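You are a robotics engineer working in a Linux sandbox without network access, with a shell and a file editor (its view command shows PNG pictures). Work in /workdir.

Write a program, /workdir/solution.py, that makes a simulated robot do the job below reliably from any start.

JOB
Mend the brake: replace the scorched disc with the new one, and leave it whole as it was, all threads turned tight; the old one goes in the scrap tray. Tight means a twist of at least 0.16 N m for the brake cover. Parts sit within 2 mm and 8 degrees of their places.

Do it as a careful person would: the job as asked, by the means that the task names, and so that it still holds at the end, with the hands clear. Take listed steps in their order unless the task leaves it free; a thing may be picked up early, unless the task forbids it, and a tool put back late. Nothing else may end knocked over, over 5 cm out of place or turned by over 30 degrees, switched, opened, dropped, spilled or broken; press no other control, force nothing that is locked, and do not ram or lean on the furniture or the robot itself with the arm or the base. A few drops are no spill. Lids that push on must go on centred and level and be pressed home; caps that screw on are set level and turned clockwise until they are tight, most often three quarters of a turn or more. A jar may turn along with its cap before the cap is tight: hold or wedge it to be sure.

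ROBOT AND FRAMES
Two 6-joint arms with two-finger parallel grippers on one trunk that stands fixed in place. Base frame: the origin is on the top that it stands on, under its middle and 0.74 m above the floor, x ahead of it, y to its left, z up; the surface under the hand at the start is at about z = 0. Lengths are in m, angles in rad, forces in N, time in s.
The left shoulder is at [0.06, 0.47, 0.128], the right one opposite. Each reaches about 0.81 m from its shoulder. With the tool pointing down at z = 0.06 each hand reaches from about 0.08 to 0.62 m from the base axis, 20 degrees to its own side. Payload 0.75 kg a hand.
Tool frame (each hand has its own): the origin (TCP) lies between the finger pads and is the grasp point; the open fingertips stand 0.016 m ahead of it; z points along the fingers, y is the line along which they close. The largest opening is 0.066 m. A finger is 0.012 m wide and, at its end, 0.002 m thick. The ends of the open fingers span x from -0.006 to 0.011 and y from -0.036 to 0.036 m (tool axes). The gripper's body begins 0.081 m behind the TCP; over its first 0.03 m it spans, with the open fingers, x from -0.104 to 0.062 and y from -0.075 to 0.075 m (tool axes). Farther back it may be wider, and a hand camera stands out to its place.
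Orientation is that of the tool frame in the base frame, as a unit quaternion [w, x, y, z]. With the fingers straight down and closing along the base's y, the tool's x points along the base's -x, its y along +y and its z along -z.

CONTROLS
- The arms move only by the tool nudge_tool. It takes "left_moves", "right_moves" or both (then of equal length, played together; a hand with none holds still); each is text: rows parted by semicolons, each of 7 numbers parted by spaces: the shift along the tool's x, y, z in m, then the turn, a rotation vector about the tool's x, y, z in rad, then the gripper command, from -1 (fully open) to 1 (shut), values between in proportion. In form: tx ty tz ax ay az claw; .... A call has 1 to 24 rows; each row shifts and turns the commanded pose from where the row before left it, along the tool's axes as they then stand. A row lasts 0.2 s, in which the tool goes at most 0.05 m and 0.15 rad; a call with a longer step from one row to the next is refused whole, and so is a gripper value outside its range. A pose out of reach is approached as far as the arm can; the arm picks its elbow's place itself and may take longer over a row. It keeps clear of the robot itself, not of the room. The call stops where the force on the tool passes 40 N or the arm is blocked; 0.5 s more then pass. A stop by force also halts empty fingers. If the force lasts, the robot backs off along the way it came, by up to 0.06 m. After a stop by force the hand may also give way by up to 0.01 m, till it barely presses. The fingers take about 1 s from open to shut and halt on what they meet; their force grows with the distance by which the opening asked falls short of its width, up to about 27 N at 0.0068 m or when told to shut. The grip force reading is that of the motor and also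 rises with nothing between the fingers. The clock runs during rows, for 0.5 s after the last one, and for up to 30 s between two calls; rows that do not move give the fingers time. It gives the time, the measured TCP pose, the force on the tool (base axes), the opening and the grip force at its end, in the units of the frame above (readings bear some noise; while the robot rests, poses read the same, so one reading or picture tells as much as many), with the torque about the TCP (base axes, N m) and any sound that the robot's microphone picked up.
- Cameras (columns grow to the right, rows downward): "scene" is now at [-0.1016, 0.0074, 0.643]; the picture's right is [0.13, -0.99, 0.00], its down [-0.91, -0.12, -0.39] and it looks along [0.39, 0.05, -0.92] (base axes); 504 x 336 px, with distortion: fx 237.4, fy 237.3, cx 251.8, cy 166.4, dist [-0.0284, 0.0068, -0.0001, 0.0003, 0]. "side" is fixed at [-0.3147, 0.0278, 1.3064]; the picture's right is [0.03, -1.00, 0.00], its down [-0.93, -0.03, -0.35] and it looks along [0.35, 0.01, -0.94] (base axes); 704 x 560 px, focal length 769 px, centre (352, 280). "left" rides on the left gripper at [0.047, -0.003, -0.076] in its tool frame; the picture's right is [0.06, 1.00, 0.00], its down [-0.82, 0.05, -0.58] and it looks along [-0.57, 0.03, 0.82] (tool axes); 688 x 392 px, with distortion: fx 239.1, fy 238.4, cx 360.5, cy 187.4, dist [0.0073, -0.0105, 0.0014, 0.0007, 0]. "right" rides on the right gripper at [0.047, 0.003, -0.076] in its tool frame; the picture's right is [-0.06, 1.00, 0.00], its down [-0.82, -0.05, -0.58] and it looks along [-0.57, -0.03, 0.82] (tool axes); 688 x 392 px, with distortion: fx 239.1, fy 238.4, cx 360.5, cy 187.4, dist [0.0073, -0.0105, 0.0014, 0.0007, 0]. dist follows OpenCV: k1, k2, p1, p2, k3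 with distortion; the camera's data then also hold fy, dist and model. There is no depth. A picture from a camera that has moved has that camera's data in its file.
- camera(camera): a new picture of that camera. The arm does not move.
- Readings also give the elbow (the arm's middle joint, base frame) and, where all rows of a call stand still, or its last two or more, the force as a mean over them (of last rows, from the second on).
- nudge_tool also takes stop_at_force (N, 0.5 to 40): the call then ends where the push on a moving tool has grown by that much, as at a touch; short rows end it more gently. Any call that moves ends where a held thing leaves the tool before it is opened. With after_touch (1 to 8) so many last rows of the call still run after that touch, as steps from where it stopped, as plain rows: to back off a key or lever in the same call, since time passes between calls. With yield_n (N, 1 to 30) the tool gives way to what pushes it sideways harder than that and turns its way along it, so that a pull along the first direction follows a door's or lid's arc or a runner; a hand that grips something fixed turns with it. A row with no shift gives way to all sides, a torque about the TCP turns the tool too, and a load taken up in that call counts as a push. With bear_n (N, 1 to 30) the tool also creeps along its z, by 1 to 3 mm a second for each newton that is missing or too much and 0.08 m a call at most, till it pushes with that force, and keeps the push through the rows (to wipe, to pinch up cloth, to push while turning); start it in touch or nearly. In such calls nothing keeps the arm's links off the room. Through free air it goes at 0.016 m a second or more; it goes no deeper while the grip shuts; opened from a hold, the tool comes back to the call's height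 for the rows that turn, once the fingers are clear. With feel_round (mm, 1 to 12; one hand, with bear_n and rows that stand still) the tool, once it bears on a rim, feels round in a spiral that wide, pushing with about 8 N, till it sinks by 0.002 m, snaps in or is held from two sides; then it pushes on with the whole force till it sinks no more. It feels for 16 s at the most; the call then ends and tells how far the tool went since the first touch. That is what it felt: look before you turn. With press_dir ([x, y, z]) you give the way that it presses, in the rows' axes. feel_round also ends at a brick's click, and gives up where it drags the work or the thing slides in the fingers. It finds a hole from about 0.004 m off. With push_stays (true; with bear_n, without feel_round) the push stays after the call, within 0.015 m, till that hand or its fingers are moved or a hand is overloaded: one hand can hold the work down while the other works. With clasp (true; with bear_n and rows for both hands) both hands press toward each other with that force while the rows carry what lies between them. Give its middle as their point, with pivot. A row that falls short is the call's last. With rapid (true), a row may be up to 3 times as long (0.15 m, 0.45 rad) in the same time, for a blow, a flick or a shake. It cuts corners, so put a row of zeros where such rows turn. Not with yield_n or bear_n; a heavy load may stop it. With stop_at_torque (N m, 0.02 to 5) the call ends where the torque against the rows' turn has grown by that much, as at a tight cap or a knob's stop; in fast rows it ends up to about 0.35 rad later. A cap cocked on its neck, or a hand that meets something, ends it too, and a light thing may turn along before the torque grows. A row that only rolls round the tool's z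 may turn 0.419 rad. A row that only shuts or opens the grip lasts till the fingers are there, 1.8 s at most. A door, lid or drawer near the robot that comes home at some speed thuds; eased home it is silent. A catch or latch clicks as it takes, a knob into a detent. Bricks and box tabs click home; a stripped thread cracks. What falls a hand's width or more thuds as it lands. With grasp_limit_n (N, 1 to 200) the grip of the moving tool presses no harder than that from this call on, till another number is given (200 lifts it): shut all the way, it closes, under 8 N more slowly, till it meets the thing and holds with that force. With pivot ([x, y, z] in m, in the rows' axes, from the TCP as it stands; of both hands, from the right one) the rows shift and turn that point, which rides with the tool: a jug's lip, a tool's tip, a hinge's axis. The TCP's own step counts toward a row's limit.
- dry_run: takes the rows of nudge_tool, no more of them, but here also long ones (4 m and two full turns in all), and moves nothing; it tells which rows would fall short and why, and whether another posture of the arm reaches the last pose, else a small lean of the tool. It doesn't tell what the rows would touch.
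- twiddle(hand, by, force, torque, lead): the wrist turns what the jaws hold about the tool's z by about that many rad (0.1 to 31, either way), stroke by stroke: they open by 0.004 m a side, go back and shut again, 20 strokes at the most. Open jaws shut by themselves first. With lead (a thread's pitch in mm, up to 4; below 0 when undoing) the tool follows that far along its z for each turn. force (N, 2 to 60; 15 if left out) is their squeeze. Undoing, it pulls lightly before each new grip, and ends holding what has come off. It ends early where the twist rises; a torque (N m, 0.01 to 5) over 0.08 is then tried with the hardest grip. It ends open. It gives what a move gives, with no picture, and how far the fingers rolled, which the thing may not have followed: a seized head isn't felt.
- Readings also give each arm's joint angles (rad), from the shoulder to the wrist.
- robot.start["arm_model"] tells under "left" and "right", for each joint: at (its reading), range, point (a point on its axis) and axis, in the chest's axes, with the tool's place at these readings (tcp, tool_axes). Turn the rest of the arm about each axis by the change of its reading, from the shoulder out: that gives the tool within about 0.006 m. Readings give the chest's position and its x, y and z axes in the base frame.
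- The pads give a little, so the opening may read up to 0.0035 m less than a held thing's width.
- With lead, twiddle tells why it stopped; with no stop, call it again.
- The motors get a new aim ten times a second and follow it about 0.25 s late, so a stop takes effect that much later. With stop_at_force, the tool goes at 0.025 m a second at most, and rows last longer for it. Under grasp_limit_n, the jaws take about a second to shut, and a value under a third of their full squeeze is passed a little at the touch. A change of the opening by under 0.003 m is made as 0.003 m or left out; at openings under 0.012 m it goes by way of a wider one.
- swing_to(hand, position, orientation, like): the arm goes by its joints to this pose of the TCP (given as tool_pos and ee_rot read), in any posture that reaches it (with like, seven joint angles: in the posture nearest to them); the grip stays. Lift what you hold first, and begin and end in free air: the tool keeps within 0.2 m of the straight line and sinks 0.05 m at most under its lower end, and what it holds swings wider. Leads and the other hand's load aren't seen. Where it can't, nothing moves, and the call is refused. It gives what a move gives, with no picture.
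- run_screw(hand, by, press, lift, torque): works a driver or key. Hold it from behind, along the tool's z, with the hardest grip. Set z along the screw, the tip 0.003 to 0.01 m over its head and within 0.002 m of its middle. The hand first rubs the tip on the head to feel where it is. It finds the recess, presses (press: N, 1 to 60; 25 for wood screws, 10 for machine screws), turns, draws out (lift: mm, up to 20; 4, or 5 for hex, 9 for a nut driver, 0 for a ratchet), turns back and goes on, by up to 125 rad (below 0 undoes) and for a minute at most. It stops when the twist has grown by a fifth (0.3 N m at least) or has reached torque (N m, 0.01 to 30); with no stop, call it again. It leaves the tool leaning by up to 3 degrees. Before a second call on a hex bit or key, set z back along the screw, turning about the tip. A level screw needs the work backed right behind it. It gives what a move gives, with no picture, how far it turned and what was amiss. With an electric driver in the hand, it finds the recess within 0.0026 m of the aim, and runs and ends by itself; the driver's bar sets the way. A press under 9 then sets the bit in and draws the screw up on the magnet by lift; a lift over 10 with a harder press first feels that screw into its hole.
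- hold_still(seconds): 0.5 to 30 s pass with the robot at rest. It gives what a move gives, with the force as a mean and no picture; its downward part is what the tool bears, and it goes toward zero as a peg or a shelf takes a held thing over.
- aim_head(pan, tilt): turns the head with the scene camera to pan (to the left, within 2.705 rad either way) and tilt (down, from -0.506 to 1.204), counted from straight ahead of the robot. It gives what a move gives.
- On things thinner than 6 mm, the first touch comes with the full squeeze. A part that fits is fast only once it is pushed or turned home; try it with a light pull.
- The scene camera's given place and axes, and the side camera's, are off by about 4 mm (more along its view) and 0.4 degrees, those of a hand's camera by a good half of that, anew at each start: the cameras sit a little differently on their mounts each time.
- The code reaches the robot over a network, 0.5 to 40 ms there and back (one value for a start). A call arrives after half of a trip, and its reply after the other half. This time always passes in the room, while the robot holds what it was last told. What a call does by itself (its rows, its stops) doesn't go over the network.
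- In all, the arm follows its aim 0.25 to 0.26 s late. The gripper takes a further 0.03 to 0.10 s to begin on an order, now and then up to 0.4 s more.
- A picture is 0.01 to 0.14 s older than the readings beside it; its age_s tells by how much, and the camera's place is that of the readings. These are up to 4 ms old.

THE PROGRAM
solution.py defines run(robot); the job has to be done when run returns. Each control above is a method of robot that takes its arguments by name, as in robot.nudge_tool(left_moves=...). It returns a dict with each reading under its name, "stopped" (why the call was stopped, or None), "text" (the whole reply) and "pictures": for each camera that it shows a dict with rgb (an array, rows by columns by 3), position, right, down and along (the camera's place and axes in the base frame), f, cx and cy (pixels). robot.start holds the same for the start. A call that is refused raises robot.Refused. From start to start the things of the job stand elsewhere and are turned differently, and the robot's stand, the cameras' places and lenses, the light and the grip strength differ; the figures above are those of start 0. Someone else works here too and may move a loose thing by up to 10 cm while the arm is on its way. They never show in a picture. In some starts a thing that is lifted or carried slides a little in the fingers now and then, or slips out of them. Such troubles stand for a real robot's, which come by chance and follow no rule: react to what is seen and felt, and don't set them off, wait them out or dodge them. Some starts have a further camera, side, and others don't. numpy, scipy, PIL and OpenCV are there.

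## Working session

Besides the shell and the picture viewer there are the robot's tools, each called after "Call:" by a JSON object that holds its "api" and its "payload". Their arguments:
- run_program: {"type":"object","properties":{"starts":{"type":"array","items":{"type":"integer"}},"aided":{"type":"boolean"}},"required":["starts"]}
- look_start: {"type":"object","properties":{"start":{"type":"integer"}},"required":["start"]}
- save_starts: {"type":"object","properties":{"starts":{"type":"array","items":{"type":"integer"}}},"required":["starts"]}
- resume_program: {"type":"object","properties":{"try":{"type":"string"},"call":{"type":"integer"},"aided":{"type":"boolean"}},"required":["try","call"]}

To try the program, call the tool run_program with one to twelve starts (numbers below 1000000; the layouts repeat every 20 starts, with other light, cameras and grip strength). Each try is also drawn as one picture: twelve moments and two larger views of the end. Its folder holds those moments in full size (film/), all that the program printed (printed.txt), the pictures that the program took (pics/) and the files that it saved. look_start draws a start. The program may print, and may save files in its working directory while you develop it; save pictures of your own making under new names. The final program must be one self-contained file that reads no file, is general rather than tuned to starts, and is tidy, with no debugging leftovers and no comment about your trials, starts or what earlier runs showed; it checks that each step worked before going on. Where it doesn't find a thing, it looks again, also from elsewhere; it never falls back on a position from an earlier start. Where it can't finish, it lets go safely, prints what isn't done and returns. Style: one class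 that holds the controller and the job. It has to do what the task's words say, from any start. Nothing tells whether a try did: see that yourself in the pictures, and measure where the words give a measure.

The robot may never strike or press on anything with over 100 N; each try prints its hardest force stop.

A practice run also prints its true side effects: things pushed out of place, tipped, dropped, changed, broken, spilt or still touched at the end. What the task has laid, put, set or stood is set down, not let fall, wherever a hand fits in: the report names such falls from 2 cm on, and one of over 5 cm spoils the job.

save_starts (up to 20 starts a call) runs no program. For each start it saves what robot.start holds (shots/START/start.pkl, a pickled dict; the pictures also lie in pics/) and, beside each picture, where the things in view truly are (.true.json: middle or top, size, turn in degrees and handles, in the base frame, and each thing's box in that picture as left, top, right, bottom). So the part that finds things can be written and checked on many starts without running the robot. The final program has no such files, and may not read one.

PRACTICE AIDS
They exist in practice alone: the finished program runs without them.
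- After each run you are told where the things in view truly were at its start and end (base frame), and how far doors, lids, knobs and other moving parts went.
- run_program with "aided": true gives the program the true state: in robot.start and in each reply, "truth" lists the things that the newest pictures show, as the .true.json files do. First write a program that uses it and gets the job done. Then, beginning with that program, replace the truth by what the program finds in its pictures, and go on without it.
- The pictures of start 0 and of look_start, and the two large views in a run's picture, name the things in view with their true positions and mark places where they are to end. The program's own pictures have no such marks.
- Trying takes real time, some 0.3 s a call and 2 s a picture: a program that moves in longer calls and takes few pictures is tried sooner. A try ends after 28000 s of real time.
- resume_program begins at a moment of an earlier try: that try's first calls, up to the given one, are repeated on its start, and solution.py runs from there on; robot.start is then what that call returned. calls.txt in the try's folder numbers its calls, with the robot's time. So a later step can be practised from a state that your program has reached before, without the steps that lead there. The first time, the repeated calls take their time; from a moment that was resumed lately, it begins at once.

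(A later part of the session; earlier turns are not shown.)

```bash
cd /workdir; cat src/c_job.py
```

```text
class BrakeMender:
    """Steers both arms by what their cameras see, and does the job with them."""

    def __init__(self, robot):
        self.robot = robot
        self.readings = robot.start
        self.arms = [make_arm(robot.start, name) for name in ("left", "right")]
        self.things = make_things()
        self.brake, self.tray, self.leaflet, self.cover, self.magnet, self.old_disc, self.new_disc = self.things
        self.stack = [self.old_disc, self.magnet, self.cover]
        self.tight = False
        self.overview = None
        self.fixtures = [rod(DARK, 52, 0, 35), rod(DARK, 35, 0, 160), block(DARK, 150, 30, 0, 600, x=-180)]
        for arm in self.arms:
            x, y = arm.points[0, :2] / MM
            self.fixtures += [rod(DARK, 115, 0, 30, x, y), rod(DARK, 70, 0, 170, x, y)]

    # Readings

    def call(self, control, **arguments):
        self.readings = getattr(self.robot, control)(**arguments)
        return self.readings["stopped"]

    def read(self, arm, what):
        return np.array(self.readings[f"{arm.name}_{what}"])

    def read_pose(self, arm):
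        spin = Rotation.from_quat(np.roll(self.read(arm, "ee_rot"), -1))
        return pose(self.read(arm, "tool_pos"), spin.as_matrix())

    def joints(self, arm):
        return inverse(arm, self.read_pose(arm), self.read(arm, "joint angles")[JOINTS])

    def tool(self, arm):
        """The tool's true pose: the reading, corrected by what the hand's camera last showed."""
        read = self.read_pose(arm)
        return pose(read[:3, 3] + arm.shift, arm.twist @ read[:3, :3])

    def spot(self, arm):
        """The hand's spot; its yaw counts whole turns of the wrist."""
        tool, angles = self.tool(arm), self.read(arm, "joint angles")
        rough = arm.side * (angles[6] - angles[0])
        yaw = rough + wrap(np.arctan2(-tool[0, 1], tool[1, 1]) - rough)
        return spots_of(tool[:3, 3], yaw, np.arctan2(tool[2, 0], -tool[2, 2]))

    def holds(self, arm):
        return abs(self.read(arm, "width") - arm.pinch.width) < 0.0035

    # Motion

    def send(self, arm, rows, **options):
        """Play rows on one hand; returns why it was stopped, if it was."""
        text = ";".join(" ".join(f"{value:.6f}" for value in (*row, arm.claw)) for row in rows)
        stopped = self.call("nudge_tool", **{f"{arm.name}_moves": text}, **options)
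        if stopped:
            arm.play, arm.strain = np.zeros(6), np.zeros(6)
        if arm.load is not None:
            item = arm.load
            item.pose = self.tool(arm) @ arm.grip
            if not self.holds(arm):
                arm.load = None
                self.lose(item)
                raise RuntimeError(f"the {item.name} left the fingers")
        return stopped

    def shift_joints(self, arm, change, pace=0.03):
        """Move the commanded pose in a straight line by as much as this change of the joints does,
        and keep count of how far each joint trails its command."""
        before = self.joints(arm)
        aim = before + arm.play
        step = step_between(forward(arm, aim)[0], forward(arm, aim + change)[0])
        length = np.linalg.norm(step[:3])
        count = int(min(23, np.ceil(max(length / pace, np.linalg.norm(step[3:]) / 0.13, 1))))
        rows = [np.r_[turn(-step[3:] * i / count) @ step[:3], step[3:]] / count for i in range(count)]
        stopped = self.send(arm, rows + [np.zeros(6)])
        if stopped:
            raise RuntimeError(f"the {arm.name} arm was stopped: {stopped}")
        after = self.joints(arm)
        if length > 0.05:
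            lag = (after - inverse(arm, moved(self.read_pose(arm), -rows[-1]), after)).clip(-SLACK, SLACK)
        else:
            lag = aim + change - after
        arm.play = lag.clip(-SLACK, SLACK)
        arm.strain += lag - arm.play

    def move(self, arm, target, pace=0.03):
        """One move toward a true pose. Each joint that has to turn is also sent through the slack
        that its friction leaves."""
        now = self.joints(arm)
        miss = inverse(arm, pose(target[:3, 3] - arm.shift, arm.twist.T @ target[:3, :3]), now) - now
        lever = np.maximum(np.linalg.norm(forward(arm, now)[1][:3], axis=0), 0.08)
        wanted = np.where(np.abs(miss) * lever > 0.0003, miss + np.sign(miss) * SLACK,
                          arm.play.clip(-0.6 * SLACK, 0.6 * SLACK))
        self.shift_joints(arm, wanted - arm.play, pace)

    def strain(self, arm):
        """How far the command has run ahead of a tool that is held back, in base axes."""
        return forward(arm, self.joints(arm))[1][:3] @ arm.strain

    def relax(self, arm):
        """Take the command back to the tool, so that it neither pushes nor springs."""
        change, arm.play, arm.strain = -(arm.play + arm.strain), arm.play + arm.strain, np.zeros(6)
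        self.shift_joints(arm, change)
        arm.strain = np.zeros(6)

    def settle(self, arm, target, within=0.0007, tries=10):
        """Bring the tool to a true pose; tells whether it got there."""
        for _ in range(tries):
            arm.strain = np.zeros(6)
            miss = step_between(target, self.tool(arm))
            if np.hypot(*miss[:2]) < within and abs(miss[2]) < within + 0.0006 and np.abs(miss[3:]).max() < 0.012:
                return True
            self.move(arm, target, 0.006)
            force = self.read(arm, "wrist_force")
            if np.linalg.norm(self.strain(arm)) > 0.004 and (force[2] > 13 or np.linalg.norm(force) > 22):
                self.relax(arm)
                raise RuntimeError(f"the {arm.name} hand met something")
        return False

    def lower(self, arm, target, press, free=np.inf):
        """Go down toward a pose in short steps until the tool bears on something, with `press` N at
        most; tells whether it does. After `free` m the work guides the tool, which is no longer steered."""
        arm.strain = np.zeros(6)
        top = self.tool(arm)[2, 3]
        for _ in range(40):
            tool = self.tool(arm)
            if tool[2, 3] < target[2, 3]:
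                return False
            goal = (target if top - tool[2, 3] < free else tool).copy()
            goal[2, 3] = tool[2, 3] - 0.003
            self.move(arm, goal)
            sinks = tool[2, 3] - self.tool(arm)[2, 3] > 0.0018
            if sinks:
                arm.strain = np.zeros(6)
            if self.read(arm, "wrist_force")[2] > press + 4 * sinks or self.strain(arm)[2] < -0.004:
                return True
        return True

    def rise(self, arm, height, steps=1):
        """Go straight up by that much."""
        start = self.tool(arm)
        for share in np.arange(1, steps + 1) / steps:
            self.move(arm, pose([0, 0, height * share]) @ start, 0.012)

    def roll(self, arm, angle, pace=0.4, **options):
        """Turn the hand counterclockwise, as seen from above; tells whether it was stopped."""
        count = int(np.ceil(abs(angle) / pace))
        for done in range(0, count, 24):
            if self.send(arm, [[0, 0, 0, 0, 0, -angle / count]] * min(24, count - done), **options):
                return True
        return False

    def set_jaws(self, arm, width):
        arm.claw = float(np.clip(1 - 2 * width / OPENING, -1, 1))
        self.send(arm, np.zeros((1, 6)))

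    def gaps(self, points, skip):
        """The distance of each point from the nearest thing or fixed part of the robot."""
        bodies = [(item.bulk, item.pose) for item in self.things
                  if item.pose is not None and item.site != "lost" and item not in skip]
        return np.min([gap_to(solid, carry(inv(frame), points))
                       for bulk, frame in bodies + [(self.fixtures, np.eye(4))] for solid in bulk], axis=0)

    def room(self, arm, spots, skip=(), width=0.0):
        """For each hand spot, the least gap to the things around, to the table and to the arm's limits."""
        balls = hand_balls(width or self.read(arm, "width") + 0.012 * (arm.load is not None))
        if arm.load is not None:
            balls = np.vstack([balls, np.c_[carry(arm.grip, rims(arm.load)), np.zeros(32)]])
        points = spots[:, None, :3] + balls[:, :3] @ hand_at(spots)[:, :3, :3].transpose(0, 2, 1)
        gaps = self.gaps(points.reshape(-1, 3), [arm.load, *skip]).reshape(len(spots), -1)
        gaps = np.minimum(gaps, points[..., 2] + np.where(balls[:, 2] > -0.05, 0.035, 0.01)) - balls[:, 3]
        return np.minimum(gaps.min(1), reach_left(arm, spots) + 0.015)

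    def travel(self, arm, goal):
        """Go to a hand spot by the straight or once bent path that keeps clearest of things."""
        start = self.spot(arm)
        top, way = max(start[2], goal[2]), goal - start
        bends = [start + way / 2]
        for wide in (False, True):
            if wide:
                bends += [np.r_[start[:2] + way[:2] * share + off, z, start[3:] + way[3:] * turned]
                          for share in (0, 0.5, 1) for off in ((0, 0), (0.06, 0), (-0.06, 0), (0, 0.06 * arm.side))
                          for z in (goal[2], top, top + 0.025, top + 0.06) for turned in (0, 0.5, 1)]
            via = np.array(bends)[:, None]
            shares = np.linspace(0.1, 1, 10)[:, None]
            paths = np.concatenate([start + (via - start) * shares, via + (goal - via) * shares], 1)
            tight = (0.025 - self.room(arm, paths.reshape(-1, 5))).clip(0).reshape(len(paths), -1)
            if tight.max() == 0:
                break
        steps = np.diff(paths, axis=1, prepend=np.tile(start, (len(paths), 1, 1))) * [1, 1, 1, 0.05, 0.05]
        best = np.argmin(np.linalg.norm(steps, axis=2).sum(1) + 300 * (tight ** 2).sum(1))
        for corner in [bends[best]] * bool(best) + [goal]:
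            yaw, pitch = np.abs(corner - start)[3:]
            count = int(yaw / 2.6 + yaw * pitch) + 1
            for share in np.arange(1, count + 1) / count:
                self.move(arm, hand_at(start + (corner - start) * share))
            start = corner
        arm.strain = np.zeros(6)

    def stand_by(self, arm):
        goal = spots_of([*arm.points[0, :2] + [0.11, -0.14 * arm.side], 0.22], 0.0)
        if np.abs(self.spot(arm) - goal).max() > 0.04:
            self.travel(arm, goal)

    # Sight

    def picture(self, camera):
        return make_view(self.robot.camera(camera=camera)["pictures"][camera])

    def look(self, arm):
        """A picture from the hand; what the hand holds is measured in it anew."""
        view = self.picture(arm.name)
        hide_fingers(view, arm.mount, self.read(arm, "width"))
        view.pose = self.tool(arm) @ inv(arm.mount)
        if arm.load not in (None, self.old_disc):
            self.measure_load(arm, view)
        return view

    def measure_load(self, arm, view):
        """Fit the held part, which may have slid or turned in the fingers."""
        item = arm.load
        pads = pose([0, 0, item.hold - 0.008])
        best = self.fit(view, item, item.pose, spread(0.001, 0.015, pads))
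        if best.score < 0.9:
            loose = self.fit(view, item, item.pose, spread(0.004, [0.12, 0.12, 0.01], pads), 20)
            best = loose if loose.score > best.score + 0.02 else best
            frame, least = best.pose, best.score + 0.04
            for spin in np.radians(np.arange(-30, 31, 5)) if item.period else ():
                fit = self.fit(view, item, frame @ level([0, 0, 0, spin]), spread(0.001, [0.015, 0.015, 0.03], pads))
                best = fit if fit.score > max(least, best.score) else best
        if best.score > 0.5:
            item.pose, arm.grip = best.pose, inv(self.tool(arm)) @ best.pose
        else:
            self.send(arm, np.zeros((1, 6)))

    def fit(self, view, item, frame, cov, search=0, start=None):
        """Fit a thing to the picture near a pose. The brake is fitted with its uppermost part."""
        shape, apart = item.shape if lean_of(frame) < 0.4 else item.tipped, [item, self.leaflet]
        if item is self.brake:
            apart += self.stack
            for top in self.stack[-1:]:
                height = top.seat if top.pose is None else top.pose[2, 3]
                weight = 0.5 * (abs(height - top.seat) < 0.0007)
                shape = shape + [SimpleNamespace(**{**vars(solid), "low": solid.low + height, "high": solid.high + height,
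                                                    "weight": solid.weight * weight})
                                 for solid in top.shape if solid.paint is not None]
        to_camera = inv(view.pose)
        others = [(other.shape, to_camera @ other.pose) for other in self.things if other.pose is not None
                  and other.site != "lost" and other not in apart and np.hypot(*(other.pose - frame)[:2, 3]) < 0.16]
        fit = track(view, shape, to_camera @ frame, cov, others, search, to_camera @ (frame if start is None else start),
                    reaches=(10, 7, 5, 3, 2, 2) if search > 12 else (5, 4, 3, 2, 2))
        fit.pose = view.pose @ fit.pose
        return fit

    def correct(self, arm, view, change):
        """Take up that the hand truly lies elsewhere than was thought."""
        tool, read = change @ self.tool(arm), self.read_pose(arm)
        arm.shift, arm.twist = tool[:3, 3] - read[:3, 3], tool[:3, :3] @ read[:3, :3].T
        view.pose = change @ view.pose
        if arm.load is not None:
            arm.load.pose = tool @ arm.grip

    def sight_brake(self, arm):
        """Find the hand's true pose from the sight of the brake."""
        view = self.look(arm)
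        wrist = inv(self.brake.pose) @ self.tool(arm) @ pose([0, 0, -0.1])
        best = SimpleNamespace(score=0.0, pose=self.brake.pose)
        if arm.at_brake is not None:
            best = self.fit(view, self.brake, self.brake.pose, spread(0.002, 0.015, wrist), 6)
        draws = np.random.default_rng(0).multivariate_normal(
            np.zeros(6), spread([0, 0, 0.004], [0.035, 0.035, 0.06], pose([0, 0, 0.055])), 30)
        for count, draw in enumerate(draws):
            if best.score > 0.8 - 0.004 * count:
                break
            near = count % 3 == 2
            start = moved(best.pose if near else self.brake.pose, draw * min(count, 1))
            fit = self.fit(view, self.brake, self.brake.pose, spread(0.008, 0.06, wrist), 14 if near else 54 + count, start)
            agreed = min(fit.score, best.score) > 0.62 and np.abs(fit.pose - best.pose)[:3, 3].max() < 0.0015
            best = max(fit, best, key=score_of)
            if agreed:
                break
        if best.score < 0.6:
            raise RuntimeError("the brake isn't seen where it was")
        self.correct(arm, view, self.brake.pose @ inv(best.pose))
        arm.at_brake = (arm.shift, arm.twist)
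        return view

    def sight_seated(self, view, item):
        """Measure how high a part lies on the brake; tells whether it lies there centred and level."""
        frame = self.brake.pose @ pose([0, 0, item.pose[2, 3]])
        fit = self.fit(view, item, frame, spread([0.0006, 0.0006, 0.004], [0.006, 0.006, 0.03]), 9)
        off = step_between(self.brake.pose, fit.pose)
        if fit.score < 0.6 or np.hypot(*off[:2]) > 0.003 or lean_of(fit.pose) > 0.06:
            return False
        item.pose = self.brake.pose @ pose(off[:3])
        return True

    def sight_scrap(self, view):
        """Tells whether the scorched disc is seen in the tray."""
        item = self.old_disc
        for hull, area in patches(view, paint_mask(view, BURNT), item.height / 2):
            place = np.r_[cv2.minAreaRect(hull)[0], 0.004]
            inside = np.all(np.abs(carry(inv(self.tray.pose), place)[:2]) < self.tray.shape[0].half - 0.012)
            if inside and 0.6 < np.sqrt(area / np.pi) / item.radius < 1.6:
                item.pose, item.site = pose(place), "tray"
        return item.site == "tray"

    def open_to_view(self, place):
        """Tells whether a place lies in reach and not on or behind the leaflet."""
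        behind = self.leaflet.pose is not None and np.all(
            np.abs(carry(inv(self.leaflet.pose), [*place[:2], 0]) - [0.3, 0, 0])[:2] < [0.3, 0.24])
        return not behind and -0.25 < place[0] < 0.65 and abs(place[1]) < 0.6

    def candidates(self, view, item):
        """Upright poses for the patches that have a thing's colour and about its size."""
        found = []
        for hull, area in patches(view, paint_mask(view, item.paint), item.height / 2):
            (x, y), (long, short), angle = cv2.minAreaRect(hull)
            if 0.45 < np.sqrt(area / np.pi) / item.radius < 1.7 and self.open_to_view([x, y]):
                found.append(level([x, y, 0, np.radians(angle + 90 * (short > long))]))
        return found

    def clues(self, view, item):
        """Where a lost part may be: patches of its colour, and anything unknown on the table."""
        own = paint_mask(view, item.paint)
        if item.paint == BURNT:
            rows, columns = np.nonzero(own)
            housing = [(self.brake.shape, inv(view.pose) @ self.brake.pose)]
            own[rows, columns] = cast(housing, rays(view, np.c_[columns, rows]))[2] != DARK
        found = []
        for mask, least, apart in ((own, 0.2, -0.05), (1 - (paint_mask(view, TABLE) | view.hidden), 0.55, 0.01)):
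            for hull, area in patches(view, cv2.morphologyEx(mask, cv2.MORPH_OPEN, np.ones((3, 3))), item.height / 2):
                place, size = np.r_[cv2.minAreaRect(hull)[0], item.height / 2], np.sqrt(area / np.pi) / item.radius
                if least < size < 2.6 and self.open_to_view(place) and self.gaps(place[None], [item])[0] > apart:
                    found.append((abs(np.log(size)), place))
        places = [place for _, place in sorted(found, key=lambda clue: clue[0])]
        return [place for i, place in enumerate(places)
                if all(np.linalg.norm(place - other) > 0.012 for other in places[:i])]

    def fit_standing(self, view, item, frame, rise=0.0):
        """Fit a thing that stands level, from the hand; `rise` is the doubt about its height."""
        cov = spread([0.012, 0.012, rise], [0.0, 0.0, 0.2 * (item is self.tray) + 0.002])
        cov += spread(0.004, 0.025, inv(frame) @ view.pose)
        fit = max((self.fit(view, item, frame, cov, search) for search in (24, 0)), key=score_of)
        if item.key is not None and fit.score > 0.3 and frame[2, 2] > 0:
            spin = pose(axes=turn([0, 0, key_turn(view, item, inv(view.pose) @ fit.pose)]))
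            fit = self.fit(view, item, fit.pose @ spin, spread(0.003, [0.025, 0.025, 0.05]))
        return fit

    def find_standing(self, view, item):
        """The best fit of a thing that stands on the table: near its last place, else anywhere in view."""
        best = SimpleNamespace(score=0.0)
        for frame in [item.pose] + self.candidates(view, item):
            best = max(best, self.fit_standing(view, item, frame), key=score_of)
            if best.score > 0.8:
                break
        return best

    def find_fallen(self, view, item):
        """The best fit of a part that may lie any way up, on the table or on the brake."""
        centre = pose([0, 0, item.height / 2])
        loose = spread(0.012, [0.3, 0.3, 0.001], centre)
        starts = []
        for place in self.clues(view, item)[:4]:
            pixel = project(view, carry(inv(view.pose), place[None]))
            by_brake = np.hypot(*(on_plane(view, pixel, 0.05)[0] - self.brake.pose[:3, 3])[:2]) < 0.1
            for floor in (0.0, 0.065)[:1 + by_brake]:
                for lean in (0.0, np.pi, item.under.rest, 0.5, 2.6, 1.2)[:3 + 3 * by_brake]:
                    for heading in np.arange(8 if lean % np.pi else 1) * np.pi / 4:
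                        frame = pose(axes=turn([0, 0, heading]) @ turn([0, lean, 0])) @ inv(centre)
                        frame = pose(on_plane(view, pixel, floor - lowest(item, frame))[0]) @ frame
                        starts.append((frame, lean % np.pi == 0, 0.2 * floor))
        fits = [self.fit_standing(view, item, frame, rise) for frame, flat, rise in starts if flat]
        if item.site == "askew":
            fits.append(self.fit(view, item, item.pose, spread(0.005, [0.05, 0.05, 0.001], centre), 16))
        if max(map(score_of, fits), default=0) < 0.85:
            fits += [self.fit(view, item, frame, loose, 16) for frame, flat, _ in starts if not flat]
        return max(fits, key=lambda fit: self.merit(item, fit), default=SimpleNamespace(score=0.0))

    def merit(self, item, fit):
        """How likely a fit is the true one: it lies on many edges, and rests on the table or the brake."""
        gap = lowest(item, fit.pose)
        if np.hypot(*(fit.pose - self.brake.pose)[:2, 3]) < 0.1:
            gap -= np.clip(gap, 0, 0.09)
        return fit.score + 0.15 * np.log(fit.count + 1) - 15 * max(abs(gap) - 0.005, 0)

    def sight_loose(self, arm, item):
        """Measure a loose thing from the hand; tells whether it was seen."""
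        view = self.look(arm)
        fit = self.find_standing(view, item) if item.site == "table" else None
        if item is self.tray:
            if fit.score > 0.45:
                item.pose = level([*fit.pose[:2, 3], 0, yaw_of(fit.pose)])
            return fit.score > 0.45
        if fit is None or fit.score < 0.6 or lean_of(fit.pose) > 0.16:
            fit = self.find_fallen(view, item)
        if fit.score < 0.5 or fit.count < 45:
            return False
        item.pose, item.site = fit.pose, "askew"
        if lean_of(fit.pose) < 0.16 and fit.pose[2, 3] < 0.035:
            item.pose, item.site = level([*fit.pose[:2, 3], 0, yaw_of(fit.pose)]), "table"
            self.correct(arm, view, item.pose @ inv(fit.pose))
        return True

    def overviews(self):
        """Pictures from the head in several directions, with both hands out of its way."""
        for pan, tilt in ((0, 1.15), (0.35, 1.2), (-0.35, 1.2), (0, 0.9)):
            for arm in self.arms:
                self.stand_by(arm)
            self.call("aim_head", pan=pan, tilt=tilt)
            view = self.picture("scene")
            self.overview = self.overview or view
            yield view

    def survey(self, wanted):
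        """Find things with the head's camera."""
        for view in self.overviews():
            wanted = [item for item in wanted if not self.find_from_head(view, item)]
            if not wanted:
                return
        raise RuntimeError(f"the {wanted[0].name} isn't to be seen")

    def find_from_head(self, view, item):
        if item is self.leaflet:
            item.pose = find_leaflet(view)
            return item.pose is not None
        if item is self.brake:
            fits = []
            for hull, area in patches(view, paint_mask(view, RED), 0.09):
                if 0.028 < np.sqrt(area / np.pi) < 0.06:
                    cov = spread([0.01, 0.01, 0.003], [0.002, 0.002, 0.15])
                    fits += [self.fit(view, item, level([*cv2.minAreaRect(hull)[0], 0, yaw]), cov)
                             for yaw in np.arange(-np.pi, 3.1, np.pi / 8)]
        else:
            cov = spread([0.012, 0.012, 0.003], [0.003, 0.003, 0.2 * (item is self.tray) + 0.004])
            fits = [self.fit(view, item, frame, cov, 4) for frame in self.candidates(view, item)]
        fit = max(fits, key=score_of, default=SimpleNamespace(score=0.0))
        if fit.score > 0.55:
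            item.pose, item.site = level([*fit.pose[:2, 3], 0, yaw_of(fit.pose)]), "table"
        return fit.score > 0.55
```

```bash
cd /workdir; cat src/d_job.py
```

```text
    # Handling

    def over(self, item, height, yaw):
        """The hand spot that far above its hold on an upright part."""
        return spots_of(item.pose[:3, 3] + [0, 0, item.hold + height], yaw)

    def holding(self, arm, frame):
        """The tool pose that puts what the hand holds at a frame."""
        return frame @ inv(arm.grip)

    def hang(self, arm, pitch=0.0):
        """How far what the hand holds reaches below the TCP."""
        return -lowest(arm.load, hand_at(spots_of([0, 0, 0], 0.0, pitch)) @ arm.grip)

    def hardship(self, arm, spots, skip=(), width=0.0):
        """What speaks against each hand spot: little room, little reach and much turning."""
        cramp = (0.03 - self.room(arm, spots, skip, width)).clip(0) / 0.01
        stretch = (0.03 - reach_left(arm, spots)).clip(0) / 0.01
        return cramp ** 2 + stretch ** 2 + 0.05 * np.abs(spots - self.spot(arm))[:, 3:].sum(1)

    def best_yaw(self, arm, place, yaws, cost, skip=()):
        return yaws[np.argmin(cost + self.hardship(arm, spots_of(place, yaws), skip))]

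    def plan_grasp(self, arm, item):
        """The best way to take a loose part. One that stands is taken from straight above, where there
        is room, and so that the fingers will come down beside the brake's pins. One that lies is taken
        so that the hand can turn it up."""
        axis = item.pose[:3, 2]
        hold = item.under if axis[2] < -0.8 else item.top
        if abs(axis[2]) > 0.985:
            yaws = yaw_of(item.pose) + np.radians(np.arange(-450, 450, 15))
        else:
            yaws = np.arctan2(axis[1], axis[0]) + np.pi * np.arange(-3, 4)
        spots = spots_of([0, 0, 0], yaws[:, None], np.radians(np.arange(-50, 41, 10))).reshape(-1, 5)
        axes = hand_at(spots)[:, :3, :3]
        slant = np.arctan2(-axes[:, :, 0] @ axis, -axes[:, :, 2] @ axis)
        pads = np.c_[0.003 * np.abs(np.sin(slant)), np.full((len(spots), 2), [hold.aside, PAD])]
        spots[:, :3] = carry(item.pose, [0, 0, hold.height]) - (axes @ pads[..., None])[..., 0]
        cost = np.maximum(*(self.hardship(arm, drawn_back(spots, back), [item], hold.width + 0.02) for back in (0, 0.05)))
        square = (spots[:, 4] == 0) & (item.site == "table")
        skew = np.abs(wrap(spots[:, 3] - yaw_of(item.pose), item.period)) if item.period else 0.0
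        short = (np.abs(slant + np.clip(-slant, *PITCHES)) - hold.rest).clip(0)
        cost += np.where(square, skew ** 2 + 100 * (skew > 1), 3 + spots[:, 4] ** 2 + (short / 0.4) ** 2)
        best = cost.argmin()
        return SimpleNamespace(spot=spots[best], cost=cost[best], pinch=hold, square=square[best])

    def brake_yaw(self, arm, height, offset=0.0, period=np.pi):
        yaws = yaw_of(self.brake.pose) + offset + period * np.arange(-6, 7)
        skew = wrap(yaws - yaw_of(self.brake.pose), np.pi)
        place = np.r_[self.brake.pose[:2, 3], height]
        return self.best_yaw(arm, place, yaws, skew ** 2 + 0.1 * np.abs(yaws), [self.brake, *self.stack])

    def go_to_brake(self, arm, height, yaw):
        if arm.at_brake is not None:
            arm.shift, arm.twist = arm.at_brake
        for back in (0.0, 0.02, 0.04):
            place = np.r_[self.brake.pose[:2, 3], height] + back * np.array([np.cos(yaw), np.sin(yaw), 1])
            self.travel(arm, spots_of(place, yaw))
            try:
                return self.sight_brake(arm)
            except RuntimeError:
                if back > 0.03:
                    raise

    def close_on(self, arm, item, spot, hold, square=True):
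        self.settle(arm, hand_at(spot), 0.001)
        self.set_jaws(arm, 0)
        arm.pinch, arm.square = hold, square
        if not self.holds(arm):
            self.set_jaws(arm, hold.width + 0.024)
            raise RuntimeError(f"the fingers missed the {item.name}")
        arm.load, arm.grip = item, inv(self.tool(arm)) @ item.pose
        arm.grip[1, 3] = (inv(hand_at(spot)) @ item.pose)[1, 3]

    def let_go(self, arm):
        """Open without pressing, first only a little, and draw the hand back clear."""
        arm.load = None
        self.relax(arm)
        self.set_jaws(arm, arm.pinch.width + 0.01)
        self.move(arm, self.tool(arm) @ pose([0, 0, -0.028]), 0.012)
        self.set_jaws(arm, arm.pinch.width + 0.024)

    def pick_up(self, arm, item):
        """Take a loose part, following it if it has been moved."""
        plan, back = self.plan_grasp(arm, item), 0.06
        self.set_jaws(arm, plan.pinch.width + 0.024)
        for _ in range(8):
            if back > 0.05:
                self.travel(arm, drawn_back(plan.spot, back))
            else:
                self.settle(arm, hand_at(drawn_back(plan.spot, back)), 0.002)
            if not self.sight_loose(arm, item):
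                self.lose(item)
                raise RuntimeError(f"the {item.name} isn't where it was")
            aimed, plan = plan.spot, self.plan_grasp(arm, item)
            off, turned = np.linalg.norm(plan.spot[:3] - aimed[:3]), np.abs(plan.spot - aimed)[3:].max()
            if off < 0.006 and back < 0.05 and turned < 0.3:
                break
            back = 0.028 if off < 0.025 and turned < 0.3 else 0.06
        else:
            raise RuntimeError(f"the hand didn't come over the {item.name}")
        if abs(self.read(arm, "width") - plan.pinch.width - 0.02) > 0.008:
            self.set_jaws(arm, plan.pinch.width + 0.024)
        self.close_on(arm, item, plan.spot, plan.pinch, plan.square)
        item.site = "hand"
        self.rise(arm, 0.025 if plan.square else 0.05)
        self.look(arm)

    def grasp_on_brake(self, arm, item, yaw):
        self.set_jaws(arm, item.top.width + 0.024)
        self.go_to_brake(arm, item.pose[2, 3] + item.hold + 0.04, yaw)
        self.settle(arm, hand_at(self.over(item, 0.026, yaw)), 0.002)
        if not self.sight_seated(self.sight_brake(arm), item):
            self.lose(item)
            raise RuntimeError(f"the {item.name} isn't seen on the brake")
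        self.close_on(arm, item, self.over(item, 0, yaw), item.top)

    def lift_off(self, arm, item):
        """Draw the uppermost part off the brake."""
        if item is self.cover:
            self.unscrew(arm)
        else:
            self.grasp_on_brake(arm, item, self.brake_yaw(arm, item.seat + item.hold))
        self.stack.remove(item)
        item.site = "hand"
        self.rise(arm, item.entry[0] + 0.014 - item.pose[2, 3], 4)
        self.look(arm)

    def stroke(self, arm):
        """The widest range of yaw through which the hand is free to turn the cover."""
        yaws = np.arange(-6.3, 6.3, 0.05)
        spots = self.over(self.cover, 0, yaws)
        free = (self.room(arm, spots, [self.brake, *self.stack]) > 0.008) & (reach_left(arm, spots) > 0.02)
        run = max(np.split(yaws, np.flatnonzero(~free)), key=len)
        if len(run) < 12:
            raise RuntimeError("there is no room to turn the cover")
        return run[1], run[-1]

    def comes_free(self, arm):
        """Pull lightly at what the hand holds; tells whether it gives."""
        start = self.tool(arm)
        arm.strain = np.zeros(6)
        self.move(arm, pose([0, 0, 0.008]) @ start)
        if self.tool(arm)[2, 3] - start[2, 3] > 0.004:
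            return True
        self.relax(arm)
        return False

    def unscrew(self, arm):
        low, high = self.stroke(arm)
        for _ in range(int(45 / (high - low)) + 1):
            self.grasp_on_brake(arm, self.cover, low)
            self.relax(arm)
            self.roll(arm, high - low)
            if self.comes_free(arm):
                return
            self.let_go(arm)
            self.roll(arm, low - high)
        raise RuntimeError("the cover doesn't come off")

    def set_down(self, arm, spot):
        """Lower what the hand holds till it stands, with the hand at about this spot, and let go."""
        item = arm.load
        self.settle(arm, hand_at(spot + [0, 0, 0.012, 0, 0]), 0.003)
        if not self.lower(arm, hand_at(spot - [0, 0, 0.02, 0, 0]), 8):
            raise RuntimeError(f"the {item.name} found nothing to stand on")
        item.site = "table" if arm.square else "askew"
        if arm.square:
            item.pose = level([*item.pose[:2, 3], 0, yaw_of(item.pose)])
        self.let_go(arm)

    def parking(self, arm, near):
        """A hand spot at which the held part is best turned up, where the table is bare and there is
        room to take it up again."""
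        item = arm.load
        slant = np.arctan2(-arm.grip[0, 2], -arm.grip[2, 2])
        pitch = 0.0 if arm.square else np.clip(np.sign(slant) * arm.pinch.rest - slant, *PITCHES)
        grid = np.stack(np.meshgrid(np.arange(-0.04, 0.45, 0.02), np.arange(-0.38, 0.39, 0.02), 0), -1).reshape(-1, 3)
        bare = paint_mask(self.overview, TABLE)
        for angle in np.arange(8) * np.pi / 4:
            rim = grid + (item.radius + 0.02) * np.array([np.cos(angle), np.sin(angle), 0])
            grid = grid[sample(bare, project(self.overview, carry(inv(self.overview.pose), rim))) > 0]
        if not len(grid):
            raise RuntimeError(f"there is no place to put the {item.name}")
        yaws = np.arange(-2, 3) * np.pi / 2
        spots = spots_of(grid[:, None] + [0, 0, self.hang(arm, pitch)], yaws, pitch).reshape(-1, 5)
        gap = self.gaps(spots[:, :3] * [1, 1, 0], [item]) - item.radius
        reach = reach_left(arm, spots + [0, 0, 0.06, 0, 0])
        cost = np.hypot(*(spots[:, :2] - near).T) + 0.02 * np.abs(spots[:, 3]) + 4 * (0.065 - gap).clip(0)
        cost += 10 * (0.035 - self.room(arm, spots)).clip(0) + 10 * (0.03 - reach).clip(0)
        return spots[cost.argmin()]

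    def park(self, arm, near=None):
        item = arm.load
        spot = self.parking(arm, self.brake.pose[:2, 3] + [0, 0.1 * arm.side] if near is None else near)
        self.travel(arm, spot + [0, 0, 0.03, 0, 0])
        self.look(arm)
        self.set_down(arm, spot)
        if not arm.square:
            self.move(arm, self.tool(arm) @ pose([0, 0, -0.03]))
        if not self.sight_loose(arm, item):
            self.lose(item)

    def scrap(self, arm):
        """Set the scorched disc down in the middle of the tray."""
        item, height = arm.load, 0.11
        floor = np.array([0, 0, self.hang(arm) + 0.004])
        for _ in range(6):
            place = self.tray.pose[:3, 3] + floor
            yaws = np.radians(np.arange(-360, 360, 10.0))
            skew = wrap(yaws - yaw_of(self.tray.pose) - np.pi / 2, np.pi)
            yaw = self.best_yaw(arm, place, yaws, 2 * skew ** 2, [self.tray])
            self.travel(arm, spots_of(place + [-0.012 * np.cos(yaw), -0.012 * np.sin(yaw), height], yaw))
            if not self.sight_loose(arm, self.tray):
                self.survey([self.tray])
            off = np.hypot(*(self.tray.pose[:2, 3] - place[:2]))
            if off < 0.012 and self.spot(arm)[2] < place[2] + 0.08:
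                break
            height = 0.05 if off < 0.03 else 0.11
        else:
            raise RuntimeError("the hand didn't come over the tray")
        self.set_down(arm, spots_of(self.tray.pose[:3, 3] + floor, yaw))
        self.rise(arm, 0.03)
        if not self.sight_scrap(self.look(arm)):
            self.lose(item)

    def line_up(self, arm, frame, within):
        """Bring what the hand holds to a frame over the brake, checking by sight."""
        for _ in range(4):
            self.settle(arm, self.holding(arm, frame), within)
            self.sight_brake(arm)
            miss = step_between(frame, arm.load.pose)
            if np.hypot(*miss[:2]) < within + 0.0003 and np.abs(miss[3:]).max() < 0.02:
                return

    def put_on(self, arm):
        """Lower the held part on to the brake till it lies in its place, and let go."""
        item = arm.load
        offset = wrap(self.spot(arm)[3] - yaw_of(item.pose), item.period) if item.period else 0.0
        yaw = self.brake_yaw(arm, item.seat + item.hold, offset, item.period or np.pi)
        self.go_to_brake(arm, item.entry[0] + item.hold + 0.018, yaw)
        turned = yaw_of(item.pose)
        if item.period:
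            turned -= wrap(turned - yaw_of(self.brake.pose), item.period)
        foot = level([*self.brake.pose[:2, 3], 0, turned])
        for _ in range(4):
            self.line_up(arm, pose([0, 0, item.entry[0] + 0.008]) @ foot, 0.001)
            self.line_up(arm, pose([0, 0, item.entry[1] + 0.004]) @ foot, 0.0005)
            self.lower(arm, self.holding(arm, pose([0, 0, item.seat - 0.006]) @ foot), 12, 0.007)
            self.sight_brake(arm)
            if item.pose[2, 3] < item.seat + item.slack:
                break
            self.relax(arm)
            self.rise(arm, item.entry[0] + 0.008 - item.pose[2, 3], 2)
        else:
            raise RuntimeError(f"the {item.name} doesn't go down into its place")
        self.let_go(arm)
        self.stack.append(item)
        item.site = "brake"
        if not self.sight_seated(self.sight_brake(arm), item) or item.pose[2, 3] > item.seat + item.slack:
            self.lose(item)
            raise RuntimeError(f"the {item.name} doesn't lie in its place")

    def tighten(self, arm):
        """Turn the cover home in strokes, the last bit slowly, until the twist is well over what is asked."""
        low, high = self.stroke(arm)
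        for _ in range(int(45 / (high - low)) + 1):
            self.grasp_on_brake(arm, self.cover, high)
            self.move(arm, pose([0, 0, -0.003]) @ self.tool(arm))
            rising = self.roll(arm, low - high, 0.2, stop_at_torque=0.16)
            while rising and self.spot(arm)[3] > low and self.read(arm, "ft_torque")[2] < TIGHT:
                self.roll(arm, -0.04)
            tight = rising and self.read(arm, "ft_torque")[2] >= TIGHT
            self.let_go(arm)
            if tight and self.sight_seated(self.sight_brake(arm), self.cover) and self.cover.pose[2, 3] < self.cover.seat + 0.0015:
                self.tight = True
                return
            self.roll(arm, high - self.spot(arm)[3])
        raise RuntimeError("the cover doesn't get tight")

    # Finding lost parts

    def lose(self, item):
        item.site = "lost"
        if item in self.stack:
            self.stack.remove(item)

    def seek_on_brake(self, arm, item):
        """Look whether a lost part lies in its place on the brake."""
        self.set_jaws(arm, OPENING)
        self.go_to_brake(arm, item.entry[0] + item.hold + 0.03, self.brake_yaw(arm, item.seat + item.hold))
        view = self.sight_brake(arm)
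        last, item.pose = item.pose, self.brake.pose @ pose([0, 0, item.seat + item.slack / 2])
        if self.sight_seated(view, item) and item.pose[2, 3] < item.seat + item.slack:
            self.stack.append(item)
            item.site = "brake"
            return True
        item.pose = last
        return False

    def scan(self, item, place):
        """Look for a lost part from above a place; tells whether it was seen."""
        place = np.r_[place[:2], 0.14]
        arm = max(self.arms, key=lambda arm: self.margin(arm, place) - 0.5 * np.linalg.norm(self.spot(arm)[:3] - place))
        yaws = np.radians(np.arange(-360, 360, 30))
        spots = spots_of(place + np.array([[0, 0, 0], [0, 0, 0.05]])[:, None], yaws).reshape(-1, 5)
        cost = self.hardship(arm, spots, width=OPENING) + 20 * spots[:, 2]
        if self.room(arm, spots, width=OPENING)[cost.argmin()] < 0.005:
            return False
        self.set_jaws(self.use(arm), OPENING)
        self.travel(arm, spots[cost.argmin()])
        return item is self.old_disc and self.sight_scrap(self.look(arm)) or self.sight_loose(arm, item)

    def seek(self, item):
        """Find a lost part: from the hand where it was last, then wherever the head sees something that
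        may be it, and then from the hand all around."""
        last = item.pose[:3, 3]
        arm = min(self.arms, key=lambda arm: np.linalg.norm(self.spot(arm)[:3] - last))
        if np.hypot(*(last - self.brake.pose[:3, 3])[:2]) < 0.06 and self.seek_on_brake(self.use(arm), item):
            return
        if self.scan(item, last):
            return
        for view in self.overviews():
            if any(self.scan(item, place) for place in self.clues(view, item)[:4]):
                return
        ring = [0.1 * np.array([np.cos(angle), np.sin(angle), 0]) for angle in np.arange(6) * np.pi / 3]
        around = [last + off for off in ring] + [self.brake.pose[:3, 3] + off for off in [0 * last] + ring]
        if not any(self.scan(item, place) for place in around):
            raise RuntimeError(f"the {item.name} isn't to be seen")

    # The job

    def prepare(self):
        for arm in self.arms:
            view = make_view(self.robot.start["pictures"][arm.name])
            mount = inv(view.pose) @ self.read_pose(arm)
            first = fit_fingers(view, mount, self.read(arm, "width"))
            self.stand_by(arm)
            second = fit_fingers(self.picture(arm.name), mount, self.read(arm, "width"))
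            arm.mount = max(first, second, key=lambda fit: fit[1])[0]
        self.survey([self.leaflet, self.brake, self.tray, self.new_disc])
        for item in self.stack:
            item.pose, item.site = self.brake.pose @ pose([0, 0, item.seat]), "brake"

    def use(self, arm):
        for other in self.arms:
            if other is not arm:
                self.stand_by(other)
        return arm

    def margin(self, arm, *places):
        """How easily the hand comes over all these places, in m."""
        places = np.array([[*place[:2], 0.12] for place in places])
        off = places - arm.points[1]
        return reach_left(arm, spots_of(places, np.arctan2(off[:, 1], off[:, 0]))).min()

    def nearest(self, *places):
        return max(self.arms, key=lambda arm: self.margin(arm, *places))

    def bring(self, item, put, goal):
        """Take a part with the arm that is best placed, and put it away. It is set down on the way
        if the hand holds it askew, or if only the other arm reaches its goal."""
        arm = next((arm for arm in self.arms if arm.load is item), None)
        here, there = item.pose[:3, 3], goal.pose[:3, 3]
        if arm is None and item in self.stack:
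            arm = self.nearest(here, there)
            self.lift_off(self.use(arm if self.margin(arm, here) > 0 else self.nearest(here)), item)
        elif arm is None:
            costs = [self.plan_grasp(arm, item).cost - 10 * self.margin(arm, here, there)
                     + 3 * (self.margin(arm, there) < 0) for arm in self.arms]
            self.pick_up(self.use(self.arms[np.argmin(costs)]), item)
        elif self.margin(arm, there) < 0:
            self.park(arm, self.brake.pose[:2, 3] * [0.5, 0])
        elif arm.square or item is self.old_disc:
            put(arm)
        else:
            self.park(arm)

    def step(self):
        """Do what is next to be done; tells whether there was anything."""
        whole = [self.new_disc, self.magnet, self.cover]
        held = [arm.load for arm in self.arms if arm.load is not None]
        lost = [item for item in (*whole, self.old_disc) if item.site == "lost"]
        if lost:
            self.seek(lost[0])
        elif held or self.stack != whole[:len(self.stack)]:
            item = (held or self.stack)[-1]
            if item is self.old_disc:
                self.bring(item, self.scrap, self.tray)
            else:
                fits = self.stack + [item] == whole[:len(self.stack) + 1]
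                self.bring(item, self.put_on if fits else self.park, self.brake)
        elif self.old_disc.site != "tray":
            self.bring(self.old_disc, self.scrap, self.tray)
        elif self.stack != whole:
            self.bring(whole[len(self.stack)], self.put_on, self.brake)
        elif not self.tight:
            self.tighten(self.use(self.nearest(self.brake.pose[:3, 3])))
        else:
            return False
        return True

    def recover(self):
        """After a setback, take the hands out of the work."""
        for arm in self.arms:
            if arm.load in self.stack:
                self.let_go(arm)
            elif self.spot(arm)[2] < 0.18:
                self.relax(arm)
                self.rise(arm, 0.03, 2)

    def attempt(self, action, *arguments):
        """Run an action; tells whether it went through."""
        try:
            action(*arguments)
        except (RuntimeError, self.robot.Refused) as trouble:
            print("Setback:", trouble)
            return False
        return True

    def work(self):
        if self.cover.pose is None:
            self.prepare()
        while self.step():
            pass

    def retire(self, arm):
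        """Set down what the hand still holds, and take the hand out of the way."""
        if arm.load is not None:
            self.park(arm)
        self.stand_by(arm)

    def mend(self):
        for _ in range(SETBACKS):
            if self.attempt(self.work):
                break
            self.attempt(self.recover)
        for arm in self.arms:
            if not self.attempt(self.retire, arm):
                self.attempt(self.retire, arm)
        undone = [f"the {item.name} isn't in the brake" for item in (self.new_disc, self.magnet, self.cover)
                  if item not in self.stack]
        undone += ["the scorched disc isn't in the scrap tray"] * (self.old_disc.site != "tray")
        undone += ["the cover isn't tight"] * (not self.tight)
        print("Not done: " + "; ".join(undone) if undone else "The brake is mended.")
```

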